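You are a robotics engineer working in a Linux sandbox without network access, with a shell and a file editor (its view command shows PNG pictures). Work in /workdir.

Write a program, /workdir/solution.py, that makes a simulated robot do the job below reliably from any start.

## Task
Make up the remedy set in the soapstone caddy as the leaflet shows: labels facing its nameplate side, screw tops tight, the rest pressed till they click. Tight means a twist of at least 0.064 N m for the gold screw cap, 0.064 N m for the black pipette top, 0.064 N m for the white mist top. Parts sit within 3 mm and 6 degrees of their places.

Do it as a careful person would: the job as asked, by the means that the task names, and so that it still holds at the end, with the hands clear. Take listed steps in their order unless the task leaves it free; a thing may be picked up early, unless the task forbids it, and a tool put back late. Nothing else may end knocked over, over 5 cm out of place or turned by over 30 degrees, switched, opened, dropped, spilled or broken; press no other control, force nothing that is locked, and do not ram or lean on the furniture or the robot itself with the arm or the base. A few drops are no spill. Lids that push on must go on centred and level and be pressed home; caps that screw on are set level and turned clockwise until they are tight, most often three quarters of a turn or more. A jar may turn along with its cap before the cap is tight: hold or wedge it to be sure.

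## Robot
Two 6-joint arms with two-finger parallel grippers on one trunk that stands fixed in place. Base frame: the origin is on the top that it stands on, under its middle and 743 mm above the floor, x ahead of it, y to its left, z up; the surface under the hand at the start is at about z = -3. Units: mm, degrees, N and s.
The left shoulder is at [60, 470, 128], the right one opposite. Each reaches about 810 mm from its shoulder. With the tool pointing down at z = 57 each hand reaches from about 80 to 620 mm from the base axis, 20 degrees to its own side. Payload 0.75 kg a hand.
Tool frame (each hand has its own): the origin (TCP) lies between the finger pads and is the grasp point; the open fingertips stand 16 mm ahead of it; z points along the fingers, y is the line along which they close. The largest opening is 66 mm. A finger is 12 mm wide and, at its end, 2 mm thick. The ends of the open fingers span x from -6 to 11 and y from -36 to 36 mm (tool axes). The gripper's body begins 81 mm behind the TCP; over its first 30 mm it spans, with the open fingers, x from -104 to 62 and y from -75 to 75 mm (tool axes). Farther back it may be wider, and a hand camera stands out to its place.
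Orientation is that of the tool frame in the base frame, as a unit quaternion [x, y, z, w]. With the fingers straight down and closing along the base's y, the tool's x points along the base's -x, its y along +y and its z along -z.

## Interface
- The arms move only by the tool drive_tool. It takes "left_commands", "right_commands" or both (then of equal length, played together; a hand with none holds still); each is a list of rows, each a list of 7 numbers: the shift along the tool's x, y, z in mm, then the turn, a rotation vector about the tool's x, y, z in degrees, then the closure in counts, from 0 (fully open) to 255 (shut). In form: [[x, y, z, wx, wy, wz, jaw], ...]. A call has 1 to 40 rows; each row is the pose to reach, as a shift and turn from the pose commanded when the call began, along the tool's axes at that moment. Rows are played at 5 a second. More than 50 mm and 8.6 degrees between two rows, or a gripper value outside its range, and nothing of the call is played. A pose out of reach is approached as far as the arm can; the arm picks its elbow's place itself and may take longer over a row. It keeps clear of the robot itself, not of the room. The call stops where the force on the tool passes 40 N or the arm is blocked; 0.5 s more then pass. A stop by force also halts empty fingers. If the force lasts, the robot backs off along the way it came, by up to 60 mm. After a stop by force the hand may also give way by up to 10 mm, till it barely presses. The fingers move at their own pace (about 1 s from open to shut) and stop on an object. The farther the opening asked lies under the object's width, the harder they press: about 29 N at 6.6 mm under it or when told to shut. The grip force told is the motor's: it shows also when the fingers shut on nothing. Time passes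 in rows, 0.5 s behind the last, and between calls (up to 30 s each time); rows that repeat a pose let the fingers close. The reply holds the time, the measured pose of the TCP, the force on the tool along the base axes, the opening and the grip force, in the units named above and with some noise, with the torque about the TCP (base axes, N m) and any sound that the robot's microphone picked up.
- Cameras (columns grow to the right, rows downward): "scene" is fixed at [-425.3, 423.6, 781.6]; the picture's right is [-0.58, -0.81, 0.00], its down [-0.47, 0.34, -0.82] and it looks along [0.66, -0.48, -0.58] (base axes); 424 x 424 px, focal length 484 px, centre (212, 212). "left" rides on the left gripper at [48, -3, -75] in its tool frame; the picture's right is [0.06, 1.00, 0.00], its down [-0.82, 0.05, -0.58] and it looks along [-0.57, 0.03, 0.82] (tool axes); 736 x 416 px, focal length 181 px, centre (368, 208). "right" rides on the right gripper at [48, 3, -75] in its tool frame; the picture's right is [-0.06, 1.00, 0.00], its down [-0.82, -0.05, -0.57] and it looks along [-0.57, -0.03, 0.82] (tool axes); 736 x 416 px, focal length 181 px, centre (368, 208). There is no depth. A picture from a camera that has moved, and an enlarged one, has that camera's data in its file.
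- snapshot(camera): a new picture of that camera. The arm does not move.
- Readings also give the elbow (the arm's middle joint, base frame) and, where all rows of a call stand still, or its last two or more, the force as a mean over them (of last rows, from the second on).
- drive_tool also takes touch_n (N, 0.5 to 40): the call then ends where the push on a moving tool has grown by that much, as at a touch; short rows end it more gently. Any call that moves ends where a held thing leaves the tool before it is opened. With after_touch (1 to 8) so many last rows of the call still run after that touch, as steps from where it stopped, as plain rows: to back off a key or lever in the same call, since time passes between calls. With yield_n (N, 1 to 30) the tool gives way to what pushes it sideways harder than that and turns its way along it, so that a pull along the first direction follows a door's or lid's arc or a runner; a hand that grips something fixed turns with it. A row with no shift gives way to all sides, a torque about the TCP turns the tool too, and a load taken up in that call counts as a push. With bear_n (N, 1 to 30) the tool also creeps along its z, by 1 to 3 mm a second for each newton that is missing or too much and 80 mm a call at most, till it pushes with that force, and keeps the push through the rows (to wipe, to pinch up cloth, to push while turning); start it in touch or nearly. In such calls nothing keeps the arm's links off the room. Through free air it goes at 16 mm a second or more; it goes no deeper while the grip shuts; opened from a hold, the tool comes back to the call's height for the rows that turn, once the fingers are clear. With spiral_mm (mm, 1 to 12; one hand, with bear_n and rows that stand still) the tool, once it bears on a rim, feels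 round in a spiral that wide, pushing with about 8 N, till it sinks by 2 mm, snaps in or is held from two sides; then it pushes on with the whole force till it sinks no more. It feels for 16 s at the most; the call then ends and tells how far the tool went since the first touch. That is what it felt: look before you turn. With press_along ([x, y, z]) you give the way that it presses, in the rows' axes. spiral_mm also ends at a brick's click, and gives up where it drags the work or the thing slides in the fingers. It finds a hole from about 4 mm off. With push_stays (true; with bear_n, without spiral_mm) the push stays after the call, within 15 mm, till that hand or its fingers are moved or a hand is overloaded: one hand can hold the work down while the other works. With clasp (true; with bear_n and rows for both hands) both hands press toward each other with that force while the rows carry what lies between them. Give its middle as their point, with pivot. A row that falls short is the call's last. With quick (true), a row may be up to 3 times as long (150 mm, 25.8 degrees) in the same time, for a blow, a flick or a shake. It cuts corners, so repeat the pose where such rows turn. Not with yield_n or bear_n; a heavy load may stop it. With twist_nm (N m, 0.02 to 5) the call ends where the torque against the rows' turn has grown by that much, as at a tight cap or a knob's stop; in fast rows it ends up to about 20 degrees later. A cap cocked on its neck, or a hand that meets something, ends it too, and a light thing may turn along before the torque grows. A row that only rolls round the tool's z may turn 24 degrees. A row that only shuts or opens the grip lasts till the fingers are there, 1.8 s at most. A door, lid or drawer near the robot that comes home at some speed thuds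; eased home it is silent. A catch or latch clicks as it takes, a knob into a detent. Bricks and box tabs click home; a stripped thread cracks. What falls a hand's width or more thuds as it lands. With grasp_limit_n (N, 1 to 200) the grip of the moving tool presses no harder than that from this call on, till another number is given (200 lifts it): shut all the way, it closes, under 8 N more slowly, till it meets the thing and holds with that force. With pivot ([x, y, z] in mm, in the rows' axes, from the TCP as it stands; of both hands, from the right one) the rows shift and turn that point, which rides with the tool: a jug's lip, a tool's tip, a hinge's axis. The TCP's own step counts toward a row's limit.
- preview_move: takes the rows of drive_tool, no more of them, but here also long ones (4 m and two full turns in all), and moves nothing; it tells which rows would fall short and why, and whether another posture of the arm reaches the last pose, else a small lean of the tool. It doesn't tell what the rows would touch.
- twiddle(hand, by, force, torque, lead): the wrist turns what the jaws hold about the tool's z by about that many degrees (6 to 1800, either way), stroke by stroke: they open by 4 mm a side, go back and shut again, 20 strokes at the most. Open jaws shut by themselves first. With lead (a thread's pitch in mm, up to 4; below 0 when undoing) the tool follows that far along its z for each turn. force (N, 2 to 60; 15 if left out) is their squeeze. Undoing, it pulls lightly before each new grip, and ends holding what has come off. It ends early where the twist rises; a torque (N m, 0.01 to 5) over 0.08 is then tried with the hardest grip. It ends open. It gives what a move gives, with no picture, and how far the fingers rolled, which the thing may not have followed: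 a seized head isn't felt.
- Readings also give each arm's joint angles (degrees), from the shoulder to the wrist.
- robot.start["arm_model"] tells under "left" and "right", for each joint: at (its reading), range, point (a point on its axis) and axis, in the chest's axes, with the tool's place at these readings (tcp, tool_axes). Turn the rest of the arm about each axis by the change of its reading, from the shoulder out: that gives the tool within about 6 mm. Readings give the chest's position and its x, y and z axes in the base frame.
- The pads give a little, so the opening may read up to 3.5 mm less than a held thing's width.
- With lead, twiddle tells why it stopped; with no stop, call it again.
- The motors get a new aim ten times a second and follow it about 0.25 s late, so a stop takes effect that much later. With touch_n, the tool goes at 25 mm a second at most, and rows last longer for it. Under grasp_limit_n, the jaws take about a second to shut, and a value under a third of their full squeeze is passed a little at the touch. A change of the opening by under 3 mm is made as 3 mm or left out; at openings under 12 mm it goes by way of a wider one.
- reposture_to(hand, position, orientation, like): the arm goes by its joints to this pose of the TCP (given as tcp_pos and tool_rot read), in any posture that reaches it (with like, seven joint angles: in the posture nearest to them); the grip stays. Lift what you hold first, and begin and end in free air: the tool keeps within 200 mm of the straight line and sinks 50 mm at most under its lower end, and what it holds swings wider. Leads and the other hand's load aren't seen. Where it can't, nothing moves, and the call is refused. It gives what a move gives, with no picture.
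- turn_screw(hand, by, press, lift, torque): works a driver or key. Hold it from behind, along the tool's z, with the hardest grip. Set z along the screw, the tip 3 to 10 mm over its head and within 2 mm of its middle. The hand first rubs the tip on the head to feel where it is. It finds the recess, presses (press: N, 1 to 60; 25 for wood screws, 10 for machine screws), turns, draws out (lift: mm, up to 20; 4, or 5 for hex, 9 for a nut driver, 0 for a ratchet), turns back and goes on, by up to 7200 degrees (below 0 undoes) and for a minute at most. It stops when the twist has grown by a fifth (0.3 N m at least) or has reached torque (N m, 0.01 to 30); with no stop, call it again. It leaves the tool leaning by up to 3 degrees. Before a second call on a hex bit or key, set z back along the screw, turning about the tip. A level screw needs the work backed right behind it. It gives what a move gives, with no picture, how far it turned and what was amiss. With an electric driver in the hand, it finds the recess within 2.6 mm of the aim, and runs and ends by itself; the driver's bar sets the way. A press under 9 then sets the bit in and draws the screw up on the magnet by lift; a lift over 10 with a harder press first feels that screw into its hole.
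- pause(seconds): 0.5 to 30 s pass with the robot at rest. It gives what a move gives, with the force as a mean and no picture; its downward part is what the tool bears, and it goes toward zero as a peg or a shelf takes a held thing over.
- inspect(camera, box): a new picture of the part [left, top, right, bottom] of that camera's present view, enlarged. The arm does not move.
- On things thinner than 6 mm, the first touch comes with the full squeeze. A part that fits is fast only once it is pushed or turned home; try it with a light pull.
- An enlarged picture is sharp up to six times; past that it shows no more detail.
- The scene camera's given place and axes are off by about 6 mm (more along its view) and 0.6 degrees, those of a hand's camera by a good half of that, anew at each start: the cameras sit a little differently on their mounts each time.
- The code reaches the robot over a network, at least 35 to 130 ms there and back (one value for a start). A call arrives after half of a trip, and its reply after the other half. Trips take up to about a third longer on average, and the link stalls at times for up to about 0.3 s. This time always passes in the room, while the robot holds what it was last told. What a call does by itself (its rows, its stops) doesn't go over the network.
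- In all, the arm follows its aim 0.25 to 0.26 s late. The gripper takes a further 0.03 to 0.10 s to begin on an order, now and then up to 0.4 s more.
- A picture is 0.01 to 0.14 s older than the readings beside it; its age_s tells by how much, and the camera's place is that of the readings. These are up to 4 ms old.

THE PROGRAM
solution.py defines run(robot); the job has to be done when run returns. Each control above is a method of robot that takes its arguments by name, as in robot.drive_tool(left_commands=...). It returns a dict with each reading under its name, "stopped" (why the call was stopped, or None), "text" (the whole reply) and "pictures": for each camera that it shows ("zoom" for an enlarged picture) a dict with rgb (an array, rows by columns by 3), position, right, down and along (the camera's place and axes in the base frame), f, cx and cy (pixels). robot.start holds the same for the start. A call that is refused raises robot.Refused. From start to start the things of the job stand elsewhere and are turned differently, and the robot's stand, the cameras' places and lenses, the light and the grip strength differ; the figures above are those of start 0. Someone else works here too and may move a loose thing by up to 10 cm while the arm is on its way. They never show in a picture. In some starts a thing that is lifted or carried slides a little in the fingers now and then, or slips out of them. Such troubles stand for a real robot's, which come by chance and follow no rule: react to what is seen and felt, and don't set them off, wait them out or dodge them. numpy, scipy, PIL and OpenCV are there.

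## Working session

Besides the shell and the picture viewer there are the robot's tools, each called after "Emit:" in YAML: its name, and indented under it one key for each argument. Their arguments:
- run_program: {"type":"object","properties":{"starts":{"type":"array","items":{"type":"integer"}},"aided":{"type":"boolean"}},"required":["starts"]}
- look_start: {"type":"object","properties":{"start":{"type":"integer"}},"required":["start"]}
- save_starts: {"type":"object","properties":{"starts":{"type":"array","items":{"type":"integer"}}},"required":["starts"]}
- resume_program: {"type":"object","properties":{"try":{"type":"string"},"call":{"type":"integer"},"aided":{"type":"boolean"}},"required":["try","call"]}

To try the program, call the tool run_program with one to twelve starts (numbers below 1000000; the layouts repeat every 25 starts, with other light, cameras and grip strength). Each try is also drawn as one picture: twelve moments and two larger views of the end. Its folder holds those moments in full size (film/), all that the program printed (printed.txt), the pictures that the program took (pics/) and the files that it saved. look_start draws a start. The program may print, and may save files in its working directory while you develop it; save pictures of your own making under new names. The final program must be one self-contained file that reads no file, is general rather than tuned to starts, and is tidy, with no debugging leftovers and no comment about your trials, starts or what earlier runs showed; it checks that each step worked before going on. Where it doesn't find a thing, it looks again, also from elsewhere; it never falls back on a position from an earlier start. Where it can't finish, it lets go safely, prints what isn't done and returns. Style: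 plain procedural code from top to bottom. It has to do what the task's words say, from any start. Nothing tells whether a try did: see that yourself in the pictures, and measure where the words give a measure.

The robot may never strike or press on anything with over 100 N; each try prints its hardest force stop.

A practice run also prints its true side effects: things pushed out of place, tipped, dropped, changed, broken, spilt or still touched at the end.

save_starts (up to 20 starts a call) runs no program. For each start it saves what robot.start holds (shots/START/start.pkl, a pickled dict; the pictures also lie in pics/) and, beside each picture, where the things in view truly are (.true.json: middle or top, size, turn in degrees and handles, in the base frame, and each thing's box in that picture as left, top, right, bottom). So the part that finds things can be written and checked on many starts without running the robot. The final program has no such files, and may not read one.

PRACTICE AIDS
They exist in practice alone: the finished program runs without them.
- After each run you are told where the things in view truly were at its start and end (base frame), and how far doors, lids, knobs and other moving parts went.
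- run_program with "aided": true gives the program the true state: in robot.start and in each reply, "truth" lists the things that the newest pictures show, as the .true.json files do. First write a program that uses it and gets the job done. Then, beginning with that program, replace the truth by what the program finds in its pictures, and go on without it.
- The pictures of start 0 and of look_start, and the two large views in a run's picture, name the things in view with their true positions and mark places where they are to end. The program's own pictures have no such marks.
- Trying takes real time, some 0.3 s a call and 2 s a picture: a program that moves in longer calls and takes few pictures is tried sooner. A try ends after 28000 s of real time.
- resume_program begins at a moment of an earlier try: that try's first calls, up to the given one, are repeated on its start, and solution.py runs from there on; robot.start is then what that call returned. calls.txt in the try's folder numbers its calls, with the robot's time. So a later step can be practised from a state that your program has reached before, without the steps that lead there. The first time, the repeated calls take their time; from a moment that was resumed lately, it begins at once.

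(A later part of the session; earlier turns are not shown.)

```bash
cd /workdir; ls; wc -l src/*.py; cat solution.py; cat dev/build.py; cat dev/h.py; cat dev/sum.sh
```

```text
dev
pics
runs
shots
solution.py
src
start0
v
  149 src/a_geom.py
   96 src/b_shapes.py
  152 src/c_vision.py
   33 src/d_calib.py
  155 src/e_motion.py
  107 src/f_paths.py
  230 src/g_look.py
  100 src/h_study.py
  110 src/i_plan.py
  111 src/j_handle.py
   58 src/k_fasten.py
  106 src/l_job.py
 1407 total
import sys; sys.path.insert(0,'/workdir/dev')
from h import *
def run(robot):
    full(robot)
import glob
open('/workdir/dev/core.py','w').write(''.join(open(f).read() for f in sorted(glob.glob('/workdir/src/*.py'))).rstrip()+'\n')
"""dev harness: logging proxy, checkpoints, overlays"""
from dv import *
import os,traceback
LOG=[None];N=[0];TR={};LAST={};PIC=[0]
def log(*a):
    if LOG[0] is None: LOG[0]=open('log.txt','w')
    print(N[0],*a,file=LOG[0],flush=True)
STD=('_tcp_pos','_tool_rot','_contact_force','_ft_torque','_width','_grip_force','_joint angles','_elbow','chest position','chest axes','time_s','text','pictures','truth')
class Proxy:
    def __init__(s,r): s.r=r;s.start=r.start;s.Refused=r.Refused
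    def __getattr__(s,k):
        f=getattr(s.r,k)
        def g(**a):
            r=f(**a);N[0]+=1
            for t in r.get('truth') or []: TR[NAMES.get(t['name'],t['name'])]=t
            if k=='preview_move' and 'fall short' in r['text']: log('  pv',len(list(a.values())[0]),r['text'][:230])
            if k not in ('inspect','preview_move'):
                LAST.update(r)
                x={q:v for q,v in r.items() if v is not None and not q.endswith(STD) and 'mean' not in q and 'allow a turn' not in q and 'stops so' not in q and 'stopped i' not in q}
                if x: log('  reply',k,x)
            return r
        return g
def wrapf(name,post=None,pre=None):
    f=getattr(core,name)
    def g(*a,**k):
        if pre: pre(*a,**k)
        r=f(*a,**k)
        try:
            if post: post(r,*a,**k)
        except Exception: log('HOOKERR',name,traceback.format_exc()[-200:])
        return r
    setattr(core,name,g);globals()[name]=g
def P(T): return '%s t%.1f'%(T[:3,3].round(1),tilt(T))
def save(tag,ims):
    PIC[0]+=1;os.makedirs('o',exist_ok=True);mont(ims,len(ims),'o/%04d_%s.jpg'%(N[0],tag.replace(' ','')))
def dump(tag,parts,prior,res,views):
    os.makedirs('d',exist_ok=True)
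    pickle.dump((parts,prior,res,[dict(camera=v['camera'],focal=v['focal'],centre=v['centre'],rgb=cv2.imencode('.jpg',np.uint8(v['rgb']),[1,98])[1],open=cv2.imencode('.png',np.uint8(v['open']))[1]) for v in views]),open('d/%04d_%s.pkl'%(N[0],tag),'wb'))
def undump(f):
    d=pickle.load(open(f,'rb'))
    for v in d[3]: v.update(rgb=np.float32(cv2.imdecode(v['rgb'],1)),open=np.float32(cv2.imdecode(v['open'],0)),slopes={})
    return d
def truth_of(n):
    t=TR.get(n);return (t['centre'],t['yaw'],t['tilt']) if t else None
def rel(n):
    t,c=TR.get(n),TR.get('caddy')
    if t and c: return (apply(inverse(standing(*c['centre'],c['yaw'])),t['centre']).round(1),wrap(t['yaw']-c['yaw']),t['tilt'])
def full(robot,ck=None,only=None):
    p=start(robot,ck)
    try:
        if ck:
            for n in only or SEATS:
                if n not in fitted and SEATS[n][0] in fitted and core.install(n): fitted.append(n)
            core.let_go();[core.park(h) for h in HANDS]
        else: core.run(p)
    except Exception: log('CRASH',traceback.format_exc())
    for n in SEATS: log('FINAL',n,n in fitted,rel(n))
def hook():
    def pfit(r,parts,frame,views,*a,**k):
        c=sys._getframe(2).f_code.co_name
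        if c in ('approach','measure_hold','sight_caddy','height_over_seat','find_caddy'):
            pp={parts:np.eye(4)} if isinstance(parts,str) else parts
            log('  fit',c,'%.2f'%r[1],difference(r[0],frame).round(1))
            save(c,[draw(v,[(n,r[0]@p) for n,p in pp.items()],crop=1.3 if len(pp)<2 else 1) for v in views])
            dump(c,parts,frame,r[0],views)
    wrapf('fit',pfit)
    def pref(r,names,views):
        n=names;names=[n];log('  refine',names,'%.2f'%r,apply(things[n],BOUNDS[n].mean(0)).round(1),'t%.1f'%tilt(things[n]),'true',truth_of(n))
        save('refine_'+n,[draw(v,[(m,things[m]) for m in names[::-1]],crop=1.6) for v in views])
        dump('refine',names,None,dict(things),views)
    wrapf('refine',pref)
    wrapf('plan_move',lambda r,n,*a:log('plan',n,r[0],'direct' if r[3] else 'stage',r[2][:3,3].round(),'leans',(180-tilt(things[n]@r[1])).round(),(180-tilt(r[2]@r[1])).round()))
    wrapf('settle',lambda r,h,t,p,*a:log('  settle',(apply(tool_now(h),p)-apply(t,p)).round(2),difference(tool_now(h),t)[3:].round(1)))
    wrapf('lower',lambda r,h,t,*a:log('  lower',difference(tool_now(h),t).round(1),LAST[h+'_contact_force']))
    wrapf('set_jaw',lambda r,h,w,**k:log('  jaw',w,arms[h]['width'],LAST[h+'_grip_force'],P(tool_now(h))))
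    wrapf('overlook',lambda r,h:dump('overlook',h,None,dict(things),r))
    wrapf('height_over_seat',lambda r,n:log('SEAT',n,r and round(r,1),difference(things[n],seat(n)).round(1),'true',rel(n)))
    wrapf('install',lambda r,n:log('INSTALLED',n,r,'cpu %d'%time.process_time()),lambda n:checkpoint(n))
    wrapf('calibrate',lambda r:log('CAL',r))
    wrapf('screw',lambda r,n,t:log('SCREW',n,r,len(t),' '.join('%d'%(100*x) for x in t[-12:]),'med',np.median(t)))
    wrapf('bear',lambda r,h,q,F:F>2 and log('  bear',F,r,difference(tool_now(h),tool_pose(h,q))[:3].round(1),LAST[h+'_contact_force']))
    core.print=lambda *a:log('PRINT',*a)
    wrapf('allowed',lambda r,h,T,*a:r or log('  not allowed',joints_for(h,T).round()))
    wrapf('find_part',lambda r,n,*a:log('  find',n,P(things[n]) if n in things else None))
def watch(hand,point,dist=170):
    """put this hand's camera at a low side view of point"""
    az,sl,ro=np.mgrid[0:360:15,60:85:5,0:360:30].reshape(3,-1);q=joints_for(hand,vantages(point,dist,az,sl,ro));other=HANDS[hand==HANDS[0]]
    c=-sl+.3*abs(wrap(2*(az-heading(tool_now(other)[:3,0])))/2);q=q[np.argsort(c)];q=q[joint_room(q)>2]
    ok=np.minimum(*clearance(hand,q,66,obstacles(hand,margin=22)))>20;arms[hand]['jaw']=0;travel(hand,q[ok.argmax()])
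def peek(hand,point,tag,r=22):
    v=snap(hand,point+r*np.r_[np.eye(3),-np.eye(3)]);save('peek_'+tag,[np.uint8(np.clip(v['rgb'][:,160:576,::-1]*1.3,0,255))]);return v
def checkpoint(tag):
    pickle.dump((arm_error,things,fitted,arms,{k:v for k,v in state.items() if k!='robot'}),open('ck_%d.pkl'%N[0],'wb'));log('CHECKPOINT',tag)
def start(robot,ck=None):
    hook();p=Proxy(robot)
    if ck:
        run,n=ck;a,t,f,ar,st=pickle.load(open(f'/workdir/runs/{run}/ck_{n}.pkl','rb'));N[0]=n
        arm_error.update(a);things.update(t);fitted[:]=f;state.update(st);state['robot']=p
        for h in ar: arms[h].update(ar[h])
    return p
#!/bin/bash
# summary of a run's logs
for d in /workdir/runs/$1_start*; do echo "== $(basename $d) $(grep -c 'FINAL.*True' $d/log.txt)/10 $(grep INSTALLED $d/log.txt | tail -1 | sed 's/.*cpu/cpu/') plans $(grep -c ' plan ' $d/log.txt)"; grep -h "PRINT With\|CRASH\|CAL False\|SEAT.*None \[\|reply" $d/log.txt | grep -v "'heard': 'snap'" | cut -c1-150 | awk '{k=$0; sub(/^[0-9]+/,"",k); if(c[k]++<2) print}' | head -${2:-8}; done
```

```bash
cd /workdir; cat src/l_job.py; cat src/k_fasten.py
```

```text
# ---------------------------------------------------------------- the job

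def find_caddy():
    """Looks for the caddy round its last place; what is in it goes along."""
    caddy, group = things["caddy"], caddy_group()
    views = views_round(apply(caddy, 28 * Z))
    if views:
        guess, score = find_flat("caddy", views, caddy[:2, 3], 130, heading(caddy[:3, 0]) + np.arange(-45, 46, 3))
        if score > .3:
            frame = fit(group, guess, views, [5, 5, .5, .1, .1, 3])[0]
            things.update({name: frame @ place for name, place in group.items()})


def height_over_seat(name):
    """Measures a part against the caddy. Gives how far it stands over its seat, or None where it is not squarely on it."""
    group = caddy_group()
    things[name] = raised(seat(name), 1.5)
    views = close_views(name, heading(things["caddy"][:3, 0]) - np.array([50, 130]), 35)
    scores = [0]
    for view in views:
        seen, score, _ = fit(group, things["caddy"], [view], [2, 2, 2, .2, .2, .3], others={name: things[name]})
        view["camera"] = things["caddy"] @ inverse(seen) @ view["camera"]
        scores.append(score)
    if max(scores) < .33:
        raise RuntimeError("the caddy is no longer where it was")
    things[name], score, _ = fit(name, things[name], views, [4] * 3 + [6] * 3, others=neighbours(name, things[name]))
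    orient(name, views)
    error = difference(things[name], seat(name))
    if score > .33 and norm(error[:2]) < 2.7 and tilt(things[name]) < 5 and (name not in BOTTLES or abs(error[5]) < 5):
        return error[2]
    return None


def bring(name):
    """Takes a part to its seat, by way of other grips where that is needed."""
    for _ in range(4):
        locate(name)
        hand, grip, goal, seating = plan_move(name)
        grasp(hand, name, grip)
        state["clicks"] = 0
        put(hand, name, goal, seating)
        if seating:
            return
    raise RuntimeError("no grip brings the " + name + " to its place")


def let_go():
    """Lifts the hands clear; what one of them still holds goes back to where it was taken."""
    for hand, arm in arms.items():
        for name in list(arm["holds"]):
            if arm["width"] < 3:
                things[name] = resting(name, apply(tool_now(hand), arm["holds"].pop(name)[:3, 3]), state["table"], 0, 0)
                continue
            if norm(difference(tool_now(hand), arm["origin"])[:2]) > 8:
                glide(hand, raised(tool_now(hand), rise(name)), free=False)
                move_to(hand, joints_for(hand, raised(arm["origin"], rise(name))))
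            if tool_now(hand)[2, 3] > arm["origin"][2, 3] + 4:
                lower(hand, arm["origin"])
            release(hand, name)
        if tool_now(hand)[2, 3] < state["table"] + 150:
            glide(hand, raised(tool_now(hand), 50), free=False)


def install(name):
    """Does one step of the leaflet, starting over where something goes wrong. Tells whether it is done."""
    brought, tight, upset, twists = False, False, False, []
    for _ in range(14):
        try:
            if upset:
                let_go()
                find_caddy()
                upset = False
            if not brought:
                bring(name)
                brought, tight, twists = True, False, []
            height = height_over_seat(name)
            if height is None or height > 7:
                brought = False
            elif name in PRESSED and not state["clicks"]:
                press(name)
            elif name in SCREWED and not (tight and height < 1.8):
                tight = screw(name, twists)
            elif height > 2.5:
                brought = False
            else:
                return True
        except (RuntimeError, state["robot"].Refused) as trouble:
            print("With the " + name + ":", trouble)
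            upset = True
    return False


def run(robot):
    begin(robot)
    calibrate() or calibrate()
    survey()
    for name in SEATS:
        if SEATS[name][0] in fitted and (name != "gold cap" or "roller" in fitted) and install(name):
            fitted.append(name)
    let_go()
    for hand in HANDS:
        park(hand)
    missing = [name for name in SEATS if name not in fitted]
    print("Not done: " + ", ".join(missing) if missing else "The remedy set is made up.")


# ---------------------------------------------------------------- pressing and screwing

PRESSED = {"roller": 0, "dust cap": 10, "lid": 24}  # how far apart the fingertips press on each
SCREWED = ("gold cap", "pipette", "mist top")


def from_above(name, height, point, roll):
    """The hand and grip that point straight down, with this point of the tool on the part's axis, near this roll of the wrist."""
    tools = shift(apply(things[name], height * Z)) @ turn(Z, SPINS)[:, None] @ turn(Y, 180) @ shift(-point)
    costs = np.array([awkwardness(hand, tools, name, obstacles(hand, [name], parked=True))
                      + .1 * abs(joints_for(hand, tools)[..., 5] - roll) for hand in HANDS])
    if costs.min() == np.inf:
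        raise RuntimeError("there is no room over the " + name)
    arm, spin, _ = np.unravel_index(costs.argmin(), costs.shape)
    return HANDS[arm], inverse(things[name]) @ tools[spin, 0]


def bear(hand, joints, force):
    """Aims the soft joints past these readings so that the tool pushes straight down."""
    frames = links(hand, joints + joint_error(hand, joints))
    torque = torque_of(frames, frames[5][:3, 3], -Z)
    aim = joints - lag(hand, joints, np.tanh(force * torque / .3)) + force * torque / STIFFNESS
    return command(hand, [*between(hand, arms[hand]["command"], aim, 3), aim])


def press(name):
    """Pushes on a part with the fingertips, harder and harder, till it clicks."""
    hand, grip = from_above(name, BOUNDS[name][1, 2] + 2, np.array([3, 0, 16]), 0)
    approach(hand, name, grip, PRESSED[name], .5)
    lower(hand, raised(things[name] @ grip, -4))
    joints = arms[hand]["joints"]
    for force in range(3, 34, 3):
        if state["clicks"] or bear(hand, joints, force):
            break
    glide(hand, raised(tool_now(hand), rise(name)))


def is_tight(twists):
    """Whether the last twists lie well over the wrist's own friction: at the thread's end, or while the fingers slip."""
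    beyond = np.array(twists[-5:]) - np.median(twists)
    return beyond[-1] > .17 or beyond.min() > .09


def screw(name, twists):
    """Gives a top one clockwise stroke of the wrist, noting the twist after each small step. Tells whether it is tight."""
    hand, grip = from_above(name, GRIPS[name][0], GRIPS[name][2] * Z, -165)
    grasp(hand, name, grip)
    start = tool_now(hand)
    for roll in np.arange(arms[hand]["joints"][5] + 6, JOINT_HIGH[5], 6):
        joints = joints_for(hand, raised(start, tool_now(hand)[2, 3] - start[2, 3]))
        trouble = bear(hand, np.r_[joints[:5], roll], 2)
        twists.append(arms[hand]["twist"])
        if trouble or is_tight(twists):
            break
    release(hand, name)
    return is_tight(twists)
```

```bash
cd /workdir; cat src/a_geom.py src/d_calib.py src/e_motion.py
```

```text
"""Makes up the remedy set in the soapstone caddy. Units: mm, degrees, N, N m, s."""
import re

import cv2
import numpy as np
from scipy.ndimage import uniform_filter
from scipy.optimize import least_squares
from scipy.sparse.csgraph import dijkstra
from scipy.spatial import cKDTree
from scipy.spatial.transform import Rotation

# ---------------------------------------------------------------- poses

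X, Y, Z = np.eye(3)


def rot(vector):
    vector = np.radians(vector)
    return Rotation.from_rotvec(vector.reshape(-1, 3)).as_matrix().reshape(vector.shape + (3,))


def rotvec(matrix):
    return np.degrees(Rotation.from_matrix(matrix.reshape(-1, 3, 3)).as_rotvec()).reshape(matrix.shape[:-1])


def pose(matrix, point=(0, 0, 0)):
    point = np.asarray(point, float)
    result = np.zeros(np.broadcast_shapes(matrix.shape[:-2], point.shape[:-1]) + (4, 4))
    result[..., :3, :3], result[..., :3, 3], result[..., 3, 3] = matrix, point, 1
    return result


def shift(vector):
    return pose(np.eye(3), vector)


def turn(axis, angle):
    return pose(rot(np.multiply.outer(angle, axis)))


def inverse(frame):
    return np.linalg.inv(frame)


def apply(frame, points):
    return np.asarray(points, float) @ np.swapaxes(frame[..., :3, :3], -1, -2) + (
        frame[..., None, :3, 3] if np.ndim(points) > 1 else frame[..., :3, 3])


def norm(vector):
    return np.linalg.norm(vector, axis=-1)


def unit(vector):
    return vector / np.maximum(norm(vector), 1e-9)[..., None]


def wrap(angle):
    return (angle + 180) % 360 - 180


def heading(vector):
    return np.degrees(np.arctan2(vector[..., 1], vector[..., 0]))


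def tilt(frame):
    return np.degrees(np.arccos(np.clip(frame[..., 2, 2], -1, 1)))


def difference(frame, base):
    """Shift and turn from base to frame, along the outer axes."""
    spin = rotvec(frame[..., :3, :3] @ np.swapaxes(base[..., :3, :3], -1, -2))
    return np.concatenate([frame[..., :3, 3] - base[..., :3, 3], spin], -1)


def nudged(frame, step):
    return pose(rot(step[..., 3:]) @ frame[..., :3, :3], frame[..., :3, 3] + step[..., :3])


# ---------------------------------------------------------------- the arms

HANDS = ("right", "left")
SHOULDER = {"left": np.array([60., 470, 128]), "right": np.array([60., -470, 128])}
JOINT_SIGNS = {"left": np.array([-1, 1, 1, -1, 1, -1]), "right": np.ones(6)}
JOINT_AXES = np.array([Z, Y, Y, Z, Y, Z])
UPPER_ARM, FOREARM, HAND_LENGTH = np.array([59.55, 0, 300]), 300, 199.7
JOINT_LOW = np.array([-130, -70, 20, -130, 14, -173])
JOINT_HIGH = np.array([130, 68, 170, 130, 123, 173])
CAMERA_MOUNT = {"left": pose(rot([-28.09, -26.45, 83.63]), [48.2, -3, -75]),
                "right": pose(rot([-26.88, -28.53, 90.2]), [48.2, 3, -75])}

# Per arm: six joint offsets, six joints' sag under weight, the camera's shift and turn on its mount.
ERROR_SPREAD = np.array([1, 1, 1, 2, 2, 3, .001, .05, .1, .7, .7, .001, 2.5, 2.5, 2.5, .25, .25, .25])
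arm_error = {hand: np.zeros(18) for hand in HANDS}


def links(hand, joints):
    """Frames of the six links; the last one is the tool's."""
    frame, frames = np.eye(4), []
    for k, offset in enumerate((SHOULDER[hand], 0 * Z, UPPER_ARM, FOREARM * Z, 0 * Z, HAND_LENGTH * Z)):
        frame = frame @ pose(rot(joints[..., k, None] * JOINT_AXES[k]), offset)
        frames.append(frame)
    return frames


def torque_of(frames, point, force):
    """Torques about the joints of these links from a force at a point."""
    return np.stack([np.sum(np.cross(point - frame[..., :3, 3], force) * (frame[..., :3, :3] @ axis), -1) / 1000
                     for frame, axis in zip(frames, JOINT_AXES)], -1)


def weight_torque(hand, joints):
    frames = links(hand, joints)
    masses = ((1, .8, .7 * UPPER_ARM), (2, .75, FOREARM / 2 * Z), (5, .7, [-10, 0, -110]))
    return sum(torque_of(frames, apply(frames[k], centre), -9.81 * mass * Z) * (np.arange(6) <= k)
               for k, mass, centre in masses)


def joint_error(hand, joints):
    """By how much the joints truly stand beyond their readings."""
    return arm_error[hand][:6] + arm_error[hand][6:12] * weight_torque(hand, joints)


def tool_pose(hand, joints):
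    return links(hand, joints + joint_error(hand, joints))[5]


def camera_mount(hand):
    return nudged(CAMERA_MOUNT[hand], arm_error[hand][12:])


def joints_for(hand, tool):
    """Joint readings that put the tool there, with the elbow up and the wrist bent forward."""
    wrist = apply(tool, -HAND_LENGTH * Z) - SHOULDER[hand]
    span, upper = norm(wrist), norm(UPPER_ARM)
    crook = np.degrees(np.arctan2(UPPER_ARM[0], UPPER_ARM[2]))
    at_shoulder, at_elbow, from_above = np.degrees(np.arccos(np.clip(
        [(upper ** 2 + span ** 2 - FOREARM ** 2) / (2 * upper * span),
         (upper ** 2 + FOREARM ** 2 - span ** 2) / (2 * upper * FOREARM), wrist[..., 2] / span], -1, 1)))
    arm = [heading(wrist), from_above - at_shoulder - crook, 180 - at_elbow + crook]
    rest = turn(Y, -arm[1] - arm[2]) @ turn(Z, -arm[0]) @ tool
    joints = np.stack(arm + [heading(rest[..., :2, 2]), tilt(rest), wrap(180 - heading(rest[..., 2, :2]))], -1)
    return joints - joint_error(hand, joints - joint_error(hand, joints))


def joint_room(joints):
    return np.minimum(joints - JOINT_LOW, JOINT_HIGH - joints).min(-1)


# ---------------------------------------------------------------- calibration

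def standing(x, y, z, yaw):
    return shift([x, y, z]) @ turn(Z, yaw)


def solve_arm_errors(sightings, caddy):
    """Sets the arms' errors so that all sightings show one level caddy. Gives its pose and each sighting's misfit."""
    def misfits(values):
        arm_error["right"], arm_error["left"] = values[4:].reshape(2, -1) * ERROR_SPREAD
        result = np.zeros((len(sightings), 6))
        for hand in set(hands):
            own = hands == hand
            expected = inverse(tool_pose(hand, joints[own]) @ camera_mount(hand)) @ standing(*values[:4])
            result[own] = np.einsum("nij,nj->ni", weights[own], difference(expected, seen[own]))
        return result

    hands, joints, seen, weights = map(np.array, zip(*sightings))
    values = np.r_[caddy[:3, 3], heading(caddy[:3, 0]), np.ravel([arm_error[hand] / ERROR_SPREAD for hand in HANDS])]
    trust = np.ones((len(sightings), 1))
    for _ in range(3):
        values = least_squares(lambda v: np.r_[np.ravel(trust * misfits(v)), v[4:]], values, max_nfev=6).x
        misfit = norm(misfits(values))
        trust = 1 / np.hypot(1, misfit[:, None] / 4)
    return standing(*values[:4]), misfit


def sighting(view, frame, stiffness):
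    axes = np.kron(np.eye(2), view["camera"][:3, :3])
    weights = np.linalg.cholesky(axes.T @ stiffness @ axes + 1e-6 * np.eye(6)).T
    return *view["source"][:2], inverse(view["camera"]) @ frame, weights / 2


# ---------------------------------------------------------------- driving

# Per joint, where it comes to rest beyond its command: by itself, per N m of weight, and the same two against its way.
LAG_GUESS = np.array([[0, 0, -.17, 0], [0, .25, -.45, -.14], [0, .12, -.2, -.1], [0, 0, -.28, 0], [0, 0, -.25, 0], [0, 0, -.28, 0]])
STIFFNESS = np.radians([43, 265, 227, 10.6, 37, 10.4])
arms = {hand: {"jaw": 0, "lags": [[] for _ in range(6)], "lag": LAG_GUESS.copy(), "holds": {}} for hand in HANDS}
state = {"robot": None, "clicks": 0, "table": -4, "cloth": np.zeros((0, 3))}


def take_readings(reply):
    for hand, arm in arms.items():
        rounded = np.array(reply[hand + "_joint angles"])[[0, 1, 3, 4, 5, 6]] * JOINT_SIGNS[hand]
        read = pose(Rotation.from_quat(reply[hand + "_tool_rot"]).as_matrix(), reply[hand + "_tcp_pos"])
        tool = links(hand, rounded)[5]
        motion = difference(links(hand, rounded + .01 * np.eye(6))[5], tool) / .01
        arm["joints"] = rounded + np.linalg.solve(motion @ motion.T + 2 * np.eye(6), motion @ difference(read, tool))
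        arm["width"], arm["twist"] = reply[hand + "_width"], reply[hand + "_ft_torque"][2]
        if reply.get("stopped"):
            arm["command"], arm["astray"] = arm["joints"], True
    state["clicks"] += any(sound in str(reply.get("heard")) for sound in ("snap", "click"))
    return reply


def tool_now(hand):
    return tool_pose(hand, arms[hand]["joints"])


def lag_terms(hand, joints, way):
    weight = weight_torque(hand, joints)
    return np.stack(np.broadcast_arrays(1, weight, way, way * abs(weight)), -1)


def lag(hand, joints, way):
    return np.sum(lag_terms(hand, joints, way) * arms[hand]["lag"], -1)


def learn_lag(hand, way):
    arm = arms[hand]
    terms = lag_terms(hand, arm["joints"], way)
    for k in np.flatnonzero(way):
        arm["lags"][k].append([*terms[k], arm["joints"][k] - arm["command"][k] - terms[k] @ LAG_GUESS[k]])
        known = np.array(arm["lags"][k][-60:])
        known *= .97 ** np.arange(len(known))[::-1, None]
        arm["lag"][k] = LAG_GUESS[k] + np.linalg.solve(known[:, :4].T @ known[:, :4] + .5 * np.eye(4), known[:, :4].T @ known[:, 4])


def reposture(hand, joints):
    tool = links(hand, joints)[5]
    reply = take_readings(state["robot"].reposture_to(
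        hand=hand, position=tool[:3, 3].tolist(), orientation=Rotation.from_matrix(tool[:3, :3]).as_quat().tolist(),
        like=np.insert(joints * JOINT_SIGNS[hand], 2, 0).tolist()))
    arms[hand]["command"] = arms[hand]["joints"] if reply["stopped"] else joints
    arms[hand]["astray"] = False


def rows_for(hand, commands):
    rows = difference(inverse(links(hand, arms[hand]["command"])[5]) @ links(hand, commands)[5], np.eye(4))
    for before, spin in zip(rows[:, 3:], rows[1:, 3:]):
        spin -= 360 * unit(spin) * (norm(spin - 360 * unit(spin) - before) < norm(spin - before))
    return {hand + "_commands": [[*row, arms[hand]["jaw"]] for row in rows.tolist()]}


def barred(hand, commands):
    """Asks the robot at which of these joint commands it would stop to keep clear of itself. Gives their indices."""
    text = state["robot"].preview_move(**rows_for(hand, commands))["text"]
    rows = re.search(r"fall short: row ([\d, ]+).*would meet", text)
    return [int(row) - 1 for row in re.findall(r"\d+", rows[1])] if rows else []


def allowed(hand, tool, heights):
    """Whether the robot lets the tool be at these heights over a pose."""
    goals = joints_for(hand, shift(np.outer(heights, Z)) @ tool)
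    lead = np.linspace(arms[hand]["command"], goals[0], 6)[1:] - [0, 15, 0, 0, 0, 0]
    return max(barred(hand, np.vstack([lead, goals])), default=0) < len(lead)


def command(hand, commands, **options):
    """Plays joint commands as rows. Gives why they were cut short, or None."""
    arm = arms[hand]
    for first in range(0, len(commands), 40):
        batch = np.array(commands[first:first + 40])
        reply = take_readings(state["robot"].drive_tool(**rows_for(hand, batch), **options))
        trouble = reply["stopped"] or next((text for key, text in reply.items() if "out of reach" in key), None)
        arm["command"] = arm["joints"] if trouble else batch[-1]
        if trouble:
            arm["astray"] = True
            return trouble
    return None


def between(hand, start, end, stride):
    """Joint readings along the straight way from start to end, a stride (mm) or 7.5 degrees apart at most."""
    tools = links(hand, np.linspace(start, end, 9))[5]
    steps = 8 * difference(tools[1:], tools[:-1])
    count = max(norm(steps[:, :3]).max() / stride, norm(steps[:, 3:]).max() / 7.5, abs(end - start).max() / 12)
    return np.linspace(start, end, int(count) + 2)[1:]


def commands_through(hand, waypoints, stride):
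    """Commands that lead the joints through waypoints, allowing for sag and friction, and the leg that each belongs to."""
    commands, legs = [arms[hand]["command"]], []
    for leg, (start, end) in enumerate(zip([arms[hand]["joints"], *waypoints], waypoints)):
        way = np.sign(end - start) * (abs(end - start) > .03)
        commands.extend(between(hand, commands[-1], start - lag(hand, start, way), 45))
        path = between(hand, start, end, stride)
        commands.extend(path - lag(hand, path, way))
        legs += [leg] * (len(commands) - 1 - len(legs))
    return np.array(commands[1:]), legs


def follow(hand, waypoints, stride=40, free=True):
    """Drives through waypoints. A move that ends free of touch teaches how the joints lag."""
    arm, commands = arms[hand], commands_through(hand, waypoints, stride)[0]
    start, end = [arm["joints"], *waypoints][-2:]
    trouble = command(hand, [*commands, commands[-1], commands[-1]])
    if trouble:
        raise RuntimeError(trouble)
    if free and abs(arm["joints"] - end).max() < 1.5:
        way = np.sign(end - start)
        learn_lag(hand, way * ((arm["joints"] - start) * way > .5))


def glide(hand, tool, stride=15, free=True):
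    """Moves the tool along a straight line."""
    way = difference(tool, tool_now(hand))
    waypoints = joints_for(hand, nudged(tool_now(hand), np.linspace(0, way, int(norm(way[:3]) / 35) + 2)[1:]))
    follow(hand, np.clip(waypoints, JOINT_LOW - 4, JOINT_HIGH + 2), stride, free)


def settle(hand, tool, point, tolerance):
    """Brings a point of the tool to its place. The wrist makes the last corrections while the arm stands."""
    for _ in range(14):
        joints = arms[hand]["joints"]
        error = apply(tool, point) - apply(tool_now(hand), point)
        if norm(error[:2]) < tolerance and abs(error[2]) < 1.3:
            return
        motion = (apply(tool_pose(hand, joints + np.eye(6)[3:5]), point) - apply(tool_now(hand), point)).T
        step = np.linalg.lstsq(motion[:2], error[:2], rcond=None)[0]
        if abs(step).max() < 1 and abs(error[2] - motion[2] @ step) < 1.3:
            follow(hand, [joints + step @ np.eye(6)[3:5]])
        else:
            follow(hand, [joints_for(hand, tool)], 6)


def jaw_for(width):
    return int(np.clip(255 * (1 - width / 66), 0, 255))


def set_jaw(hand, width, **options):
    """Opens or shuts the fingers while the arm rests."""
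    arm = arms[hand]
    arm["jaw"] = jaw_for(width)
    command(hand, [arm["joints"] - lag(hand, arm["joints"], 0)] * 6, **options)
```

```bash
cd /workdir; cat src/f_paths.py src/g_look.py
```

```text
# ---------------------------------------------------------------- keeping clear

# Balls (x, y, z, radius) in the tool frame that cover a finger, counted outward from its pad, and the rest of the hand.
FINGER_BALLS = np.array([(0, 1.5, 13.5, 2.5), (5.5, 1.5, 13.5, 2.5), (-2, 3.5, 7, 4), (7, 3.5, 7, 4), (-4, 6, -1, 6), (8, 6, -1, 6),
                         (-7, 9, -11, 9), (9, 9, -11, 9), (-10, 13, -23, 12), (10, 13, -23, 12), (-14, 17, -39, 16),
                         (12, 17, -39, 16), (-9, 17, -58, 17), (9, 17, -58, 17)])
BODY_BALLS = np.array([(x, y, -83, 20) for x in (-11, 11) for y in range(-63, 64, 25)] + [
    (50, 0, -79, 16), (32, 0, -83, 10), (-12, 0, -112, 34), (-58, 0, -122, 18), (-85, -8, -118, 22), (-85, 8, -118, 22),
    (-104, -8, -110, 23), (-104, 8, -110, 23), (0, 0, -150, 40), (0, 0, -200, 38)])

things = {}  # where each thing was last seen
fitted = ["caddy"]  # the caddy and what has been put in it


def arm_balls(hand, joints, width):
    """Centres and radii of balls that cover the arm and what it holds."""
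    frames = links(hand, joints + joint_error(hand, joints))
    finger = FINGER_BALLS + [0, width / 2, 0, 0]
    balls = [finger, finger * [1, -1, 1, 1], BODY_BALLS]
    for name, place in arms[hand]["holds"].items():
        balls += [[*apply(place, height * Z), BOUNDS[name][1, 0]] for height in np.linspace(*BOUNDS[name][:, 2], 7)[1:-1]]
    balls = np.vstack(balls)
    centres = [apply(frames[5], balls[:, :3]), apply(frames[2], np.outer([0, 60, 120, 180, 240], Z)),
               apply(frames[1], np.outer([180, 240, 300], Z))]
    return np.concatenate(centres, -2), np.r_[balls[:, 3], [34] * 5, [28] * 3]


def shell(centres, radii):
    around = unit(np.delete(np.indices((3, 3, 3)).reshape(3, -1).T - 1., 13, 0))
    return (centres[:, None] + np.multiply.outer(radii, around)).reshape(-1, 3)


def robot_points(margin):
    """The trunk, the arms' feet, and the towel rail that runs behind the right shoulder."""
    plate = np.mgrid[-50:171:5, -110:111:5, 3:4].reshape(3, -1).T
    feet = [mesh(*solid(np.add([(102, 0), (102, 22), (60, 26), (55, 128)], margin)), 6).reshape(-1, 3) + 60 * X, plate]
    trunk = mesh(*solid([(56, 0), (56, 60), (38, 70), (30, 120)]), 6).reshape(-1, 3)
    pole = shell(np.linspace([-8, 0, 104], [-160, 22, 590], 30), np.full(30, 24))
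    rail = np.mgrid[-200:61:10, -575:-574, 330:441:10].reshape(3, -1).T
    return np.vstack([trunk, pole, rail] + [part + side * 470 * Y for part in feet for side in (-1, 1)])


def obstacles(hand, without=(), parked=False, margin=0):
    other = HANDS[hand == HANDS[0]]
    clouds = [robot_points(margin), state["cloth"], shell(*arm_balls(other, park_joints(other) if parked else arms[other]["joints"], 66))]
    clouds += [apply(frame, CLOUDS[name]) for name, frame in things.items() if name not in without]
    return cKDTree(np.vstack(clouds), balanced_tree=False, compact_nodes=False)


def clearance(hand, joints, width, tree):
    """Free room round the arm (up to 25 mm) and under it."""
    centres, radii = arm_balls(hand, joints, width)
    room = np.minimum(apply(inverse(things["wall"]), centres)[..., 1] - radii, 25)
    for group in (radii < 12, (radii >= 12) & (radii < 24), radii >= 24):
        distance = tree.query(centres[..., group, :], distance_upper_bound=radii[group].max() + 25)[0]
        room[..., group] = np.minimum(room[..., group], distance - radii[group])
    return room.min(-1), (centres[..., 2] - radii).min(-1) - state["table"]


def travel(hand, goal):
    """Takes the arm to these joint readings by the shortest way that leaves room."""
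    arm, tree = arms[hand], obstacles(hand, margin=22)
    if arm["astray"]:
        arm["astray"] = False
        reposture(hand, arm["joints"] - lag(hand, arm["joints"], 0))
    ends = np.array([arm["joints"], goal])
    raised = [joints_for(hand, shift(height * Z) @ tool_pose(hand, ends)) for height in (35, 75, 130)]
    raised += [ends + change for change in ([0, -10, 0, 0, 0, 0], [0, -22, 0, 0, 0, 0], [0, -30, 25, 0, 0, 0], [0, 0, -22, 0, 0, 0])]
    raised += [np.where([0, 1, 1, 1, 1, 0], [0, -12, 85, 0, 95, 0], ends)]
    nodes = np.array([*ends, *[node for node in np.vstack(raised) if joint_room(node) > 0]])
    cost = norm((nodes[:, None] - nodes) * [1, 1, 1, .5, .5, .4]) + 5
    least = {}
    while True:
        before, route = dijkstra(cost, indices=0, return_predecessors=True)[1], [1]
        while route[0]:
            route.insert(0, before[route[0]])
        unchecked = [leg for leg in zip(route, route[1:]) if leg not in least]
        if not unchecked:
            commands, legs = commands_through(hand, nodes[route[1:]], 40)
            skip = len(commands) // 41 + 1
            refused = barred(hand, commands[::skip][:40])
            if not refused or cost[route[:-1], route[1:]].max() > 1e8:
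                break
            cost[route[legs[skip * refused[0]]], route[legs[skip * refused[0]] + 1]] = 1e9
        for leg in unchecked:
            room = np.minimum(*clearance(hand, between(hand, *nodes[list(leg)], 10), arm["width"], tree))
            least[leg] = room.min()
            cost[leg] += np.sum(np.maximum(22 - room, 0) ** 3) / 100
    if refused or min(least[leg] for leg in zip(route, route[1:])) < min(0, np.min(clearance(hand, ends, arm["width"], tree))) - 1:
        raise RuntimeError("no clear way for the " + hand + " arm")
    follow(hand, nodes[route[1:]])


def park_joints(hand):
    return joints_for(hand, pose(rot(180 * Y), [260, np.sign(SHOULDER[hand][1]) * 440, 260]))


def park(hand):
    if abs(arms[hand]["joints"] - park_joints(hand)).max() > 8:
        travel(hand, park_joints(hand))


def move_to(hand, joints):
    park(HANDS[hand == HANDS[0]])
    travel(hand, joints)


# ---------------------------------------------------------------- looking

# Tool poses (x, y, z, yaw, forward lean) from which the right hand overlooks its half; the left hand mirrors them.
OVERLOOKS = ((250, -450, 250, 0, -8), (370, -470, 260, 0, 0), (440, -420, 280, 0, 18), (410, -200, 280, 0, 18),
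             (300, -210, 270, 0, 10), (230, -260, 250, 0, -16), (150, -100, 260, 0, 0), (280, -50, 260, 0, 10))


def snap(hand, points=None):
    """An enlarged picture round these points, or of the part of the view that the fingers leave open."""
    arm, full = arms[hand], np.array([736, 416])
    low, high = np.array([150, 0]), np.array([586, 200])
    if points is not None:
        camera = {"camera": tool_now(hand) @ camera_mount(hand), "focal": arm["focal"], "centre": full / 2}
        pixels = np.clip(project(camera, points), 0, full)
        low, high = pixels.min(0) - 12, pixels.max(0) + 12
    size = full * np.clip(((high - low) / full).max(), .17, 1)
    corner = np.clip((low + high - size) / 2, 0, full - size)
    reply = state["robot"].inspect(camera=hand, box=[int(value) for value in (*corner, *(corner + size))])
    return make_view(hand, arm["joints"], arm["width"], reply["pictures"]["zoom"])


def vantages(point, distance, azimuth, slant, roll):
    """Tool poses from which the camera has the point in the open part of its view."""
    sight = shift(point) @ turn(Z, azimuth) @ turn(Y, slant) @ shift(distance * Z) @ turn(Y, 180) @ turn(Z, roll)
    return sight @ turn(Y, 6) @ shift([-48, 0, 75])


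def go_look(hand, point, distance, direction, roll=None):
    """Brings the camera as near as it can to looking at the point from this direction."""
    azimuth, slant, rolls = np.mgrid[0:360:20, 8:60:12, 0:360:30].reshape(3, -1)
    joints, tree = joints_for(hand, vantages(point, distance, azimuth, slant, rolls)), obstacles(hand, parked=True, margin=22)
    rays = (turn(Z, azimuth) @ turn(Y, slant))[:, :3, 2]
    miss = np.degrees(np.arccos(np.clip(rays @ unit(direction), -1, 1)))
    miss += 50 * (tree.query(point + np.multiply.outer([50, 65, 80, 110], rays), distance_upper_bound=12)[0] < 12).any(0)
    miss += .04 * norm(joints - arms[hand]["joints"]) if roll is None else .2 * abs(joints[:, 5] - roll)
    miss += np.maximum(40 - joints[:, 2], 0)
    joints = joints[np.argsort(miss)]
    joints = joints[joint_room(joints) > 2]
    for first in range(0, len(joints), 40):
        clear = np.minimum(*clearance(hand, joints[first:first + 40], arms[hand]["width"], tree)) > 18
        for choice in joints[first:first + 40][clear]:
            if allowed(hand, tool_pose(hand, choice), (20, -5)):
                move_to(hand, choice)
                return True
    return False


def overlook(hand):
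    views, side = [], 1 if hand == "right" else -1
    for x, y, z, yaw, lean in OVERLOOKS:
        move_to(hand, joints_for(hand, standing(x, side * y, z, side * yaw) @ turn(Y, 180 - lean)))
        views.append(snap(hand))
    return views


# ---------------------------------------------------------------- finding things

# Colours against the table's, as logarithms of red over green, green over blue and brightness: middle and spread.
COLOURS = {"table": ((0, 0, 0), (.05, .06, .45)), "wood": ((.07, .15, -.3), (.09, .14, .4)),
           "stone": ((-.23, -.23, .15), (.08, .1, .3)), "white": ((-.17, -.19, .55), (.09, .11, .25)),
           "black": ((-.19, -.28, -.85), (.12, .13, .4)), "gold": ((.2, 1.05, -.2), (.28, .42, .7)),
           "orange": ((.23, 1.2, 0), (.13, .5, .45)), "balm": ((-.1, .35, .45), (.07, .16, .25)),
           "red": ((1.05, -.22, -.5), (.4, .25, .7)), "green": ((-1.15, .38, -.8), (.45, .25, .7)),
           "blue": ((-.63, -1.2, -.6), (.25, .35, .8)), "yellow": ((0, .45, -.2), (.08, .13, .6)),
           "purple": ((.04, -.6, -.1), (.1, .17, .5))}
# Per part: its telling colour, how far along its axis that lies, and the leans at which it can come to rest.
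LOOKS = {**{name: (name.split()[0], 33, (0, 20, 50, 75, 90)) for name in BOTTLES},
         "dust cap": ("red", 13, (0, 90)), "lid": ("orange", 6, (0, 14)), "tin": ("balm", 18, (0,)),
         "gold cap": ("gold", 17, (0, 90)), "pipette": ("black", 8, (88, 106)), "mist top": ("white", 20, (0, 88, 106)),
         "roller": ("white", 11, (0, 90))}
LEVEL = (20, 20, 1, .3, .3, 10)


def tints(view, points):
    """Colours at these points against that of the table round the camera's aim."""
    def logs(rgb):
        return np.log(np.concatenate([rgb, rgb.mean(-1, keepdims=True)], -1) + 6) @ [[1, 0, 0], [-1, 1, 0], [0, -1, 0], [0, 0, 1]]

    table = np.median(logs(view["rgb"][::9, ::9][view["open"][::9, ::9] > 0]), 0)
    return logs(sample(view["rgb"], project(view, points))) - table


def likeness(tint, colour):
    own, table, wood = (np.exp(-.5 * norm((tint - COLOURS[key][0]) / COLOURS[key][1]) ** 2) for key in (colour, "table", "wood"))
    return own / (own + table + wood + .03)


def unclaimed(view, points, names):
    """Which points show in a view outside the fingers and outside those of these things that are known already."""
    mask = view["open"].copy()
    for name in things.keys() & names:
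        cloud = apply(things[name], EDGES[name][0])
        cloud = cloud[apply(inverse(view["camera"]), cloud)[:, 2] > 20]
        if len(cloud):
            cv2.fillConvexPoly(mask, cv2.convexHull(np.int32(project(view, cloud))), 0)
    return sample(mask, project(view, points)) > .99


def colour_spots(colour, views, height):
    """The places on the table where this colour stands out most."""
    grid = np.mgrid[10:680:2.5, -640:520:2.5, 0:1].transpose(1, 2, 3, 0)[:, :, 0] + (state["table"] + height) * Z
    total, weight = 0, .3
    for view in views:
        trust = unclaimed(view, grid, ["leaflet"]) * unit(view["camera"][:3, 3] - grid)[..., 2] ** 4
        fresh = .3 + .7 * unclaimed(view, grid, ["caddy", *LOOKS])
        total, weight = total + trust * fresh * likeness(tints(view, grid), colour), weight + trust
    share = total / weight * (norm(grid[..., :2]) > 65) * ((grid[..., 0] > 179) | (abs(grid[..., 1]) < 351))
    share = cv2.GaussianBlur(share, (0, 0), 2.5) - .8 * cv2.GaussianBlur(share, (0, 0), 14)
    peaks = (share == cv2.dilate(share, np.ones((17, 17)))) & (share > .02)
    off_cloth = cKDTree(state["cloth"][:, :2]).query(grid[peaks][:, :2])[0] > 35
    return grid[peaks][np.argsort(-share[peaks] * (.2 + off_cloth))[:12]]


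def resting(name, point, floor, lean, yaw):
    frame = turn(Z, yaw) @ turn(Y, lean) @ shift(-LOOKS[name][1] * Z)
    return shift([*point[:2], floor - apply(frame, EDGES[name][0])[:, 2].min()]) @ frame


def best_views(views, point, count):
    seeing = [view for view in views if unhidden(view, point + 15 * np.r_[np.eye(3), -np.eye(3)], {}).all()]
    return sorted(seeing, key=lambda view: norm(view["camera"][:3, 3] - point))[:count]


def neighbours(name, frame):
    return {other: place for other, place in things.items()
            if other not in (name, "wall", "leaflet", "board") and norm(place[:3, 3] - frame[:3, 3]) < 190}


def match(name, point, views, reach, cell):
    """The pose of a part that best fits the views round this point, and its score."""
    guesses = [resting(name, point, state["table"] + floor, lean, yaw) for floor in (0, 8, 18, 28) for lean in LOOKS[name][2]
               for yaw in range(0, 360 if lean else 90 if name in BOTTLES else 1, 15)]
    others = neighbours(name, guesses[0])
    fits = [fit(name, guess, views, [5] * 3 + [10] * 3, (1.6, .8, .5), others) for _, guess in sweep(name, guesses, views, reach, cell)[:6]]
    return max(fits, key=lambda result: result[1])[:2]


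def doubt(name, frame, views):
    """What speaks against a part being there: the lack of its colour, and room that other things fill."""
    band = apply(frame, CLOUDS[name][abs(CLOUDS[name][:, 2] - LOOKS[name][1]) < 8])
    colour = np.mean([likeness(tints(view, band), LOOKS[name][0]) for view in views])
    overlap = sum(inside(other, apply(inverse(place), band)).mean() for other, place in neighbours(name, frame).items())
    return max(.35 - 1.5 * colour, 0) + .5 * overlap


def find_part(name, views):
    things.pop(name, None)
    best = (None, .25)
    spots = list(colour_spots(LOOKS[name][0], views, 30 if name in (*BOTTLES, "tin") else 14))
    if name == "mist top" and "holder" in things:
        spots.insert(0, apply(things["holder"], [0, 42, 80]))
    for rank, point in enumerate(spots):
        seeing = best_views(views, point, 3)
        if seeing and best[1] < .5 - .015 * rank:
            frame, score = match(name, point, seeing, 24, 1.3)
            best = max(best, (frame, score - doubt(name, frame, seeing) - .005 * rank), key=lambda item: item[1])
    if best[0] is not None:
        things[name] = best[0]


def find_flat(name, views, centre, reach, yaws, lean=0):
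    """Finds one of the large things anywhere round this centre. Gives its pose and score."""
    guesses = [standing(*centre, state["table"], yaw) @ turn(X, lean) for yaw in yaws]
    fits = [fit(name, guess, views, LEVEL, (4, 2, 1)) for _, guess in sweep(name, guesses, views, reach, 3.5)[:3]]
    return max(fits, key=lambda result: result[1])[:2]


def find_cloth(views):
    """Points of the room that the yellow and the purple cloth may fill."""
    grid = np.mgrid[200:700:10, 100:620:10, 10:81:10].reshape(3, -1, 8).transpose(1, 2, 0) + state["table"] * Z
    seen, hits = 0, 0
    for view in views:
        shown, tint = unclaimed(view, grid, ["leaflet"]), tints(view, grid)
        seen, hits = seen + shown, hits + shown * (likeness(tint, "yellow") + likeness(tint, "purple") > .5)
    share = uniform_filter(np.float32((hits >= 2) & (hits > .7 * seen)).reshape(50, 52, 8), 3, mode="nearest")
    points = grid[:, :-1][share.reshape(-1, 8)[:, :-1] > .85]
    return points[(abs(apply(inverse(things["board"]), points)[:, :2]) > [115, 85]).any(1)]


# ---------------------------------------------------------------- getting to know the room

# Views of the caddy for calibrating: side from which it is seen (0 is the shoulder's), slant and the wrist's roll.
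CALIBRATION_VIEWS = ((0, 10, 150), (60, 45, 120), (0, 50, 30), (-60, 45, 40), (-60, 35, -100), (0, 15, -150), (60, 40, -50), (0, 10, 0))


def calibrate():
    """Measures both arms' errors against the caddy. Tells whether all views agreed."""
    sightings, caddy = [], None
    for hand in HANDS:
        move_to(hand, joints_for(hand, standing(270, np.sign(SHOULDER[hand][1]) * 50 - 20, 260, 0) @ turn(Y, 168)))
        for side, slant, roll in ((None, 0, 0), *CALIBRATION_VIEWS):
            if side is None:
                view = snap(hand)
                guess = find_flat("caddy", [view], (330, -70), 180, range(-135, -44, 3))[0]
            else:
                direction = (turn(Z, heading(SHOULDER[hand] - caddy[:3, 3]) + side) @ turn(Y, slant))[:3, 2]
                if not go_look(hand, apply(caddy, 28 * Z), 250 + slant, direction, roll):
                    continue
                view = snap(hand, apply(caddy, 1.2 * EDGES["caddy"][0]))
                guess = sweep("caddy", caddy @ turn(Z, np.arange(-8, 9, 2)), [view], 60, 2.5)[0][1]
            frame, score, stiffness = fit("caddy", guess, [view], [30] * 3 + [5] * 3, (5, 3, 2, 1.2, .6, .3, .3))
            caddy = guess if caddy is None else caddy
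            if score > .42:
                sightings.append(sighting(view, frame, stiffness))
                caddy, misfit = solve_arm_errors(sightings, caddy)
    things["caddy"], state["table"] = caddy, caddy[2, 3]
    return len(sightings) > 11 and np.percentile(misfit, 80) < 14


def survey():
    views = overlook("left") + overlook("right")
    left, right = views[:len(OVERLOOKS)], views[len(OVERLOOKS):]
    things["wall"] = find_flat("wall", right[:3], (410, -665), 60, np.arange(-8, 8.1, 1))[0]
    things["leaflet"] = find_flat("leaflet", left[2:5] + right[2:5], (480, -60), 150, range(-114, -65, 2), 60)[0]
    things["board"] = find_flat("board", left, (330, 210), 130, range(-120, -59, 3))[0]
    things["holder"] = find_flat("holder", right, (330, -350), 130, range(-120, -59, 3))[0]
    state["cloth"] = find_cloth(left)
    for name in LOOKS:
        find_part(name, views)


def begin(robot):
    state["robot"] = robot
    take_readings(robot.start)
    things.update(wall=shift([400, -600, 0]), leaflet=standing(390, -60, 0, -90) @ turn(X, 60))
    for hand in sorted(HANDS, key=lambda hand: -tool_now(hand)[2, 3]):
        arms[hand]["focal"] = robot.start["pictures"][hand]["f"]
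        reposture(hand, park_joints(hand))
```

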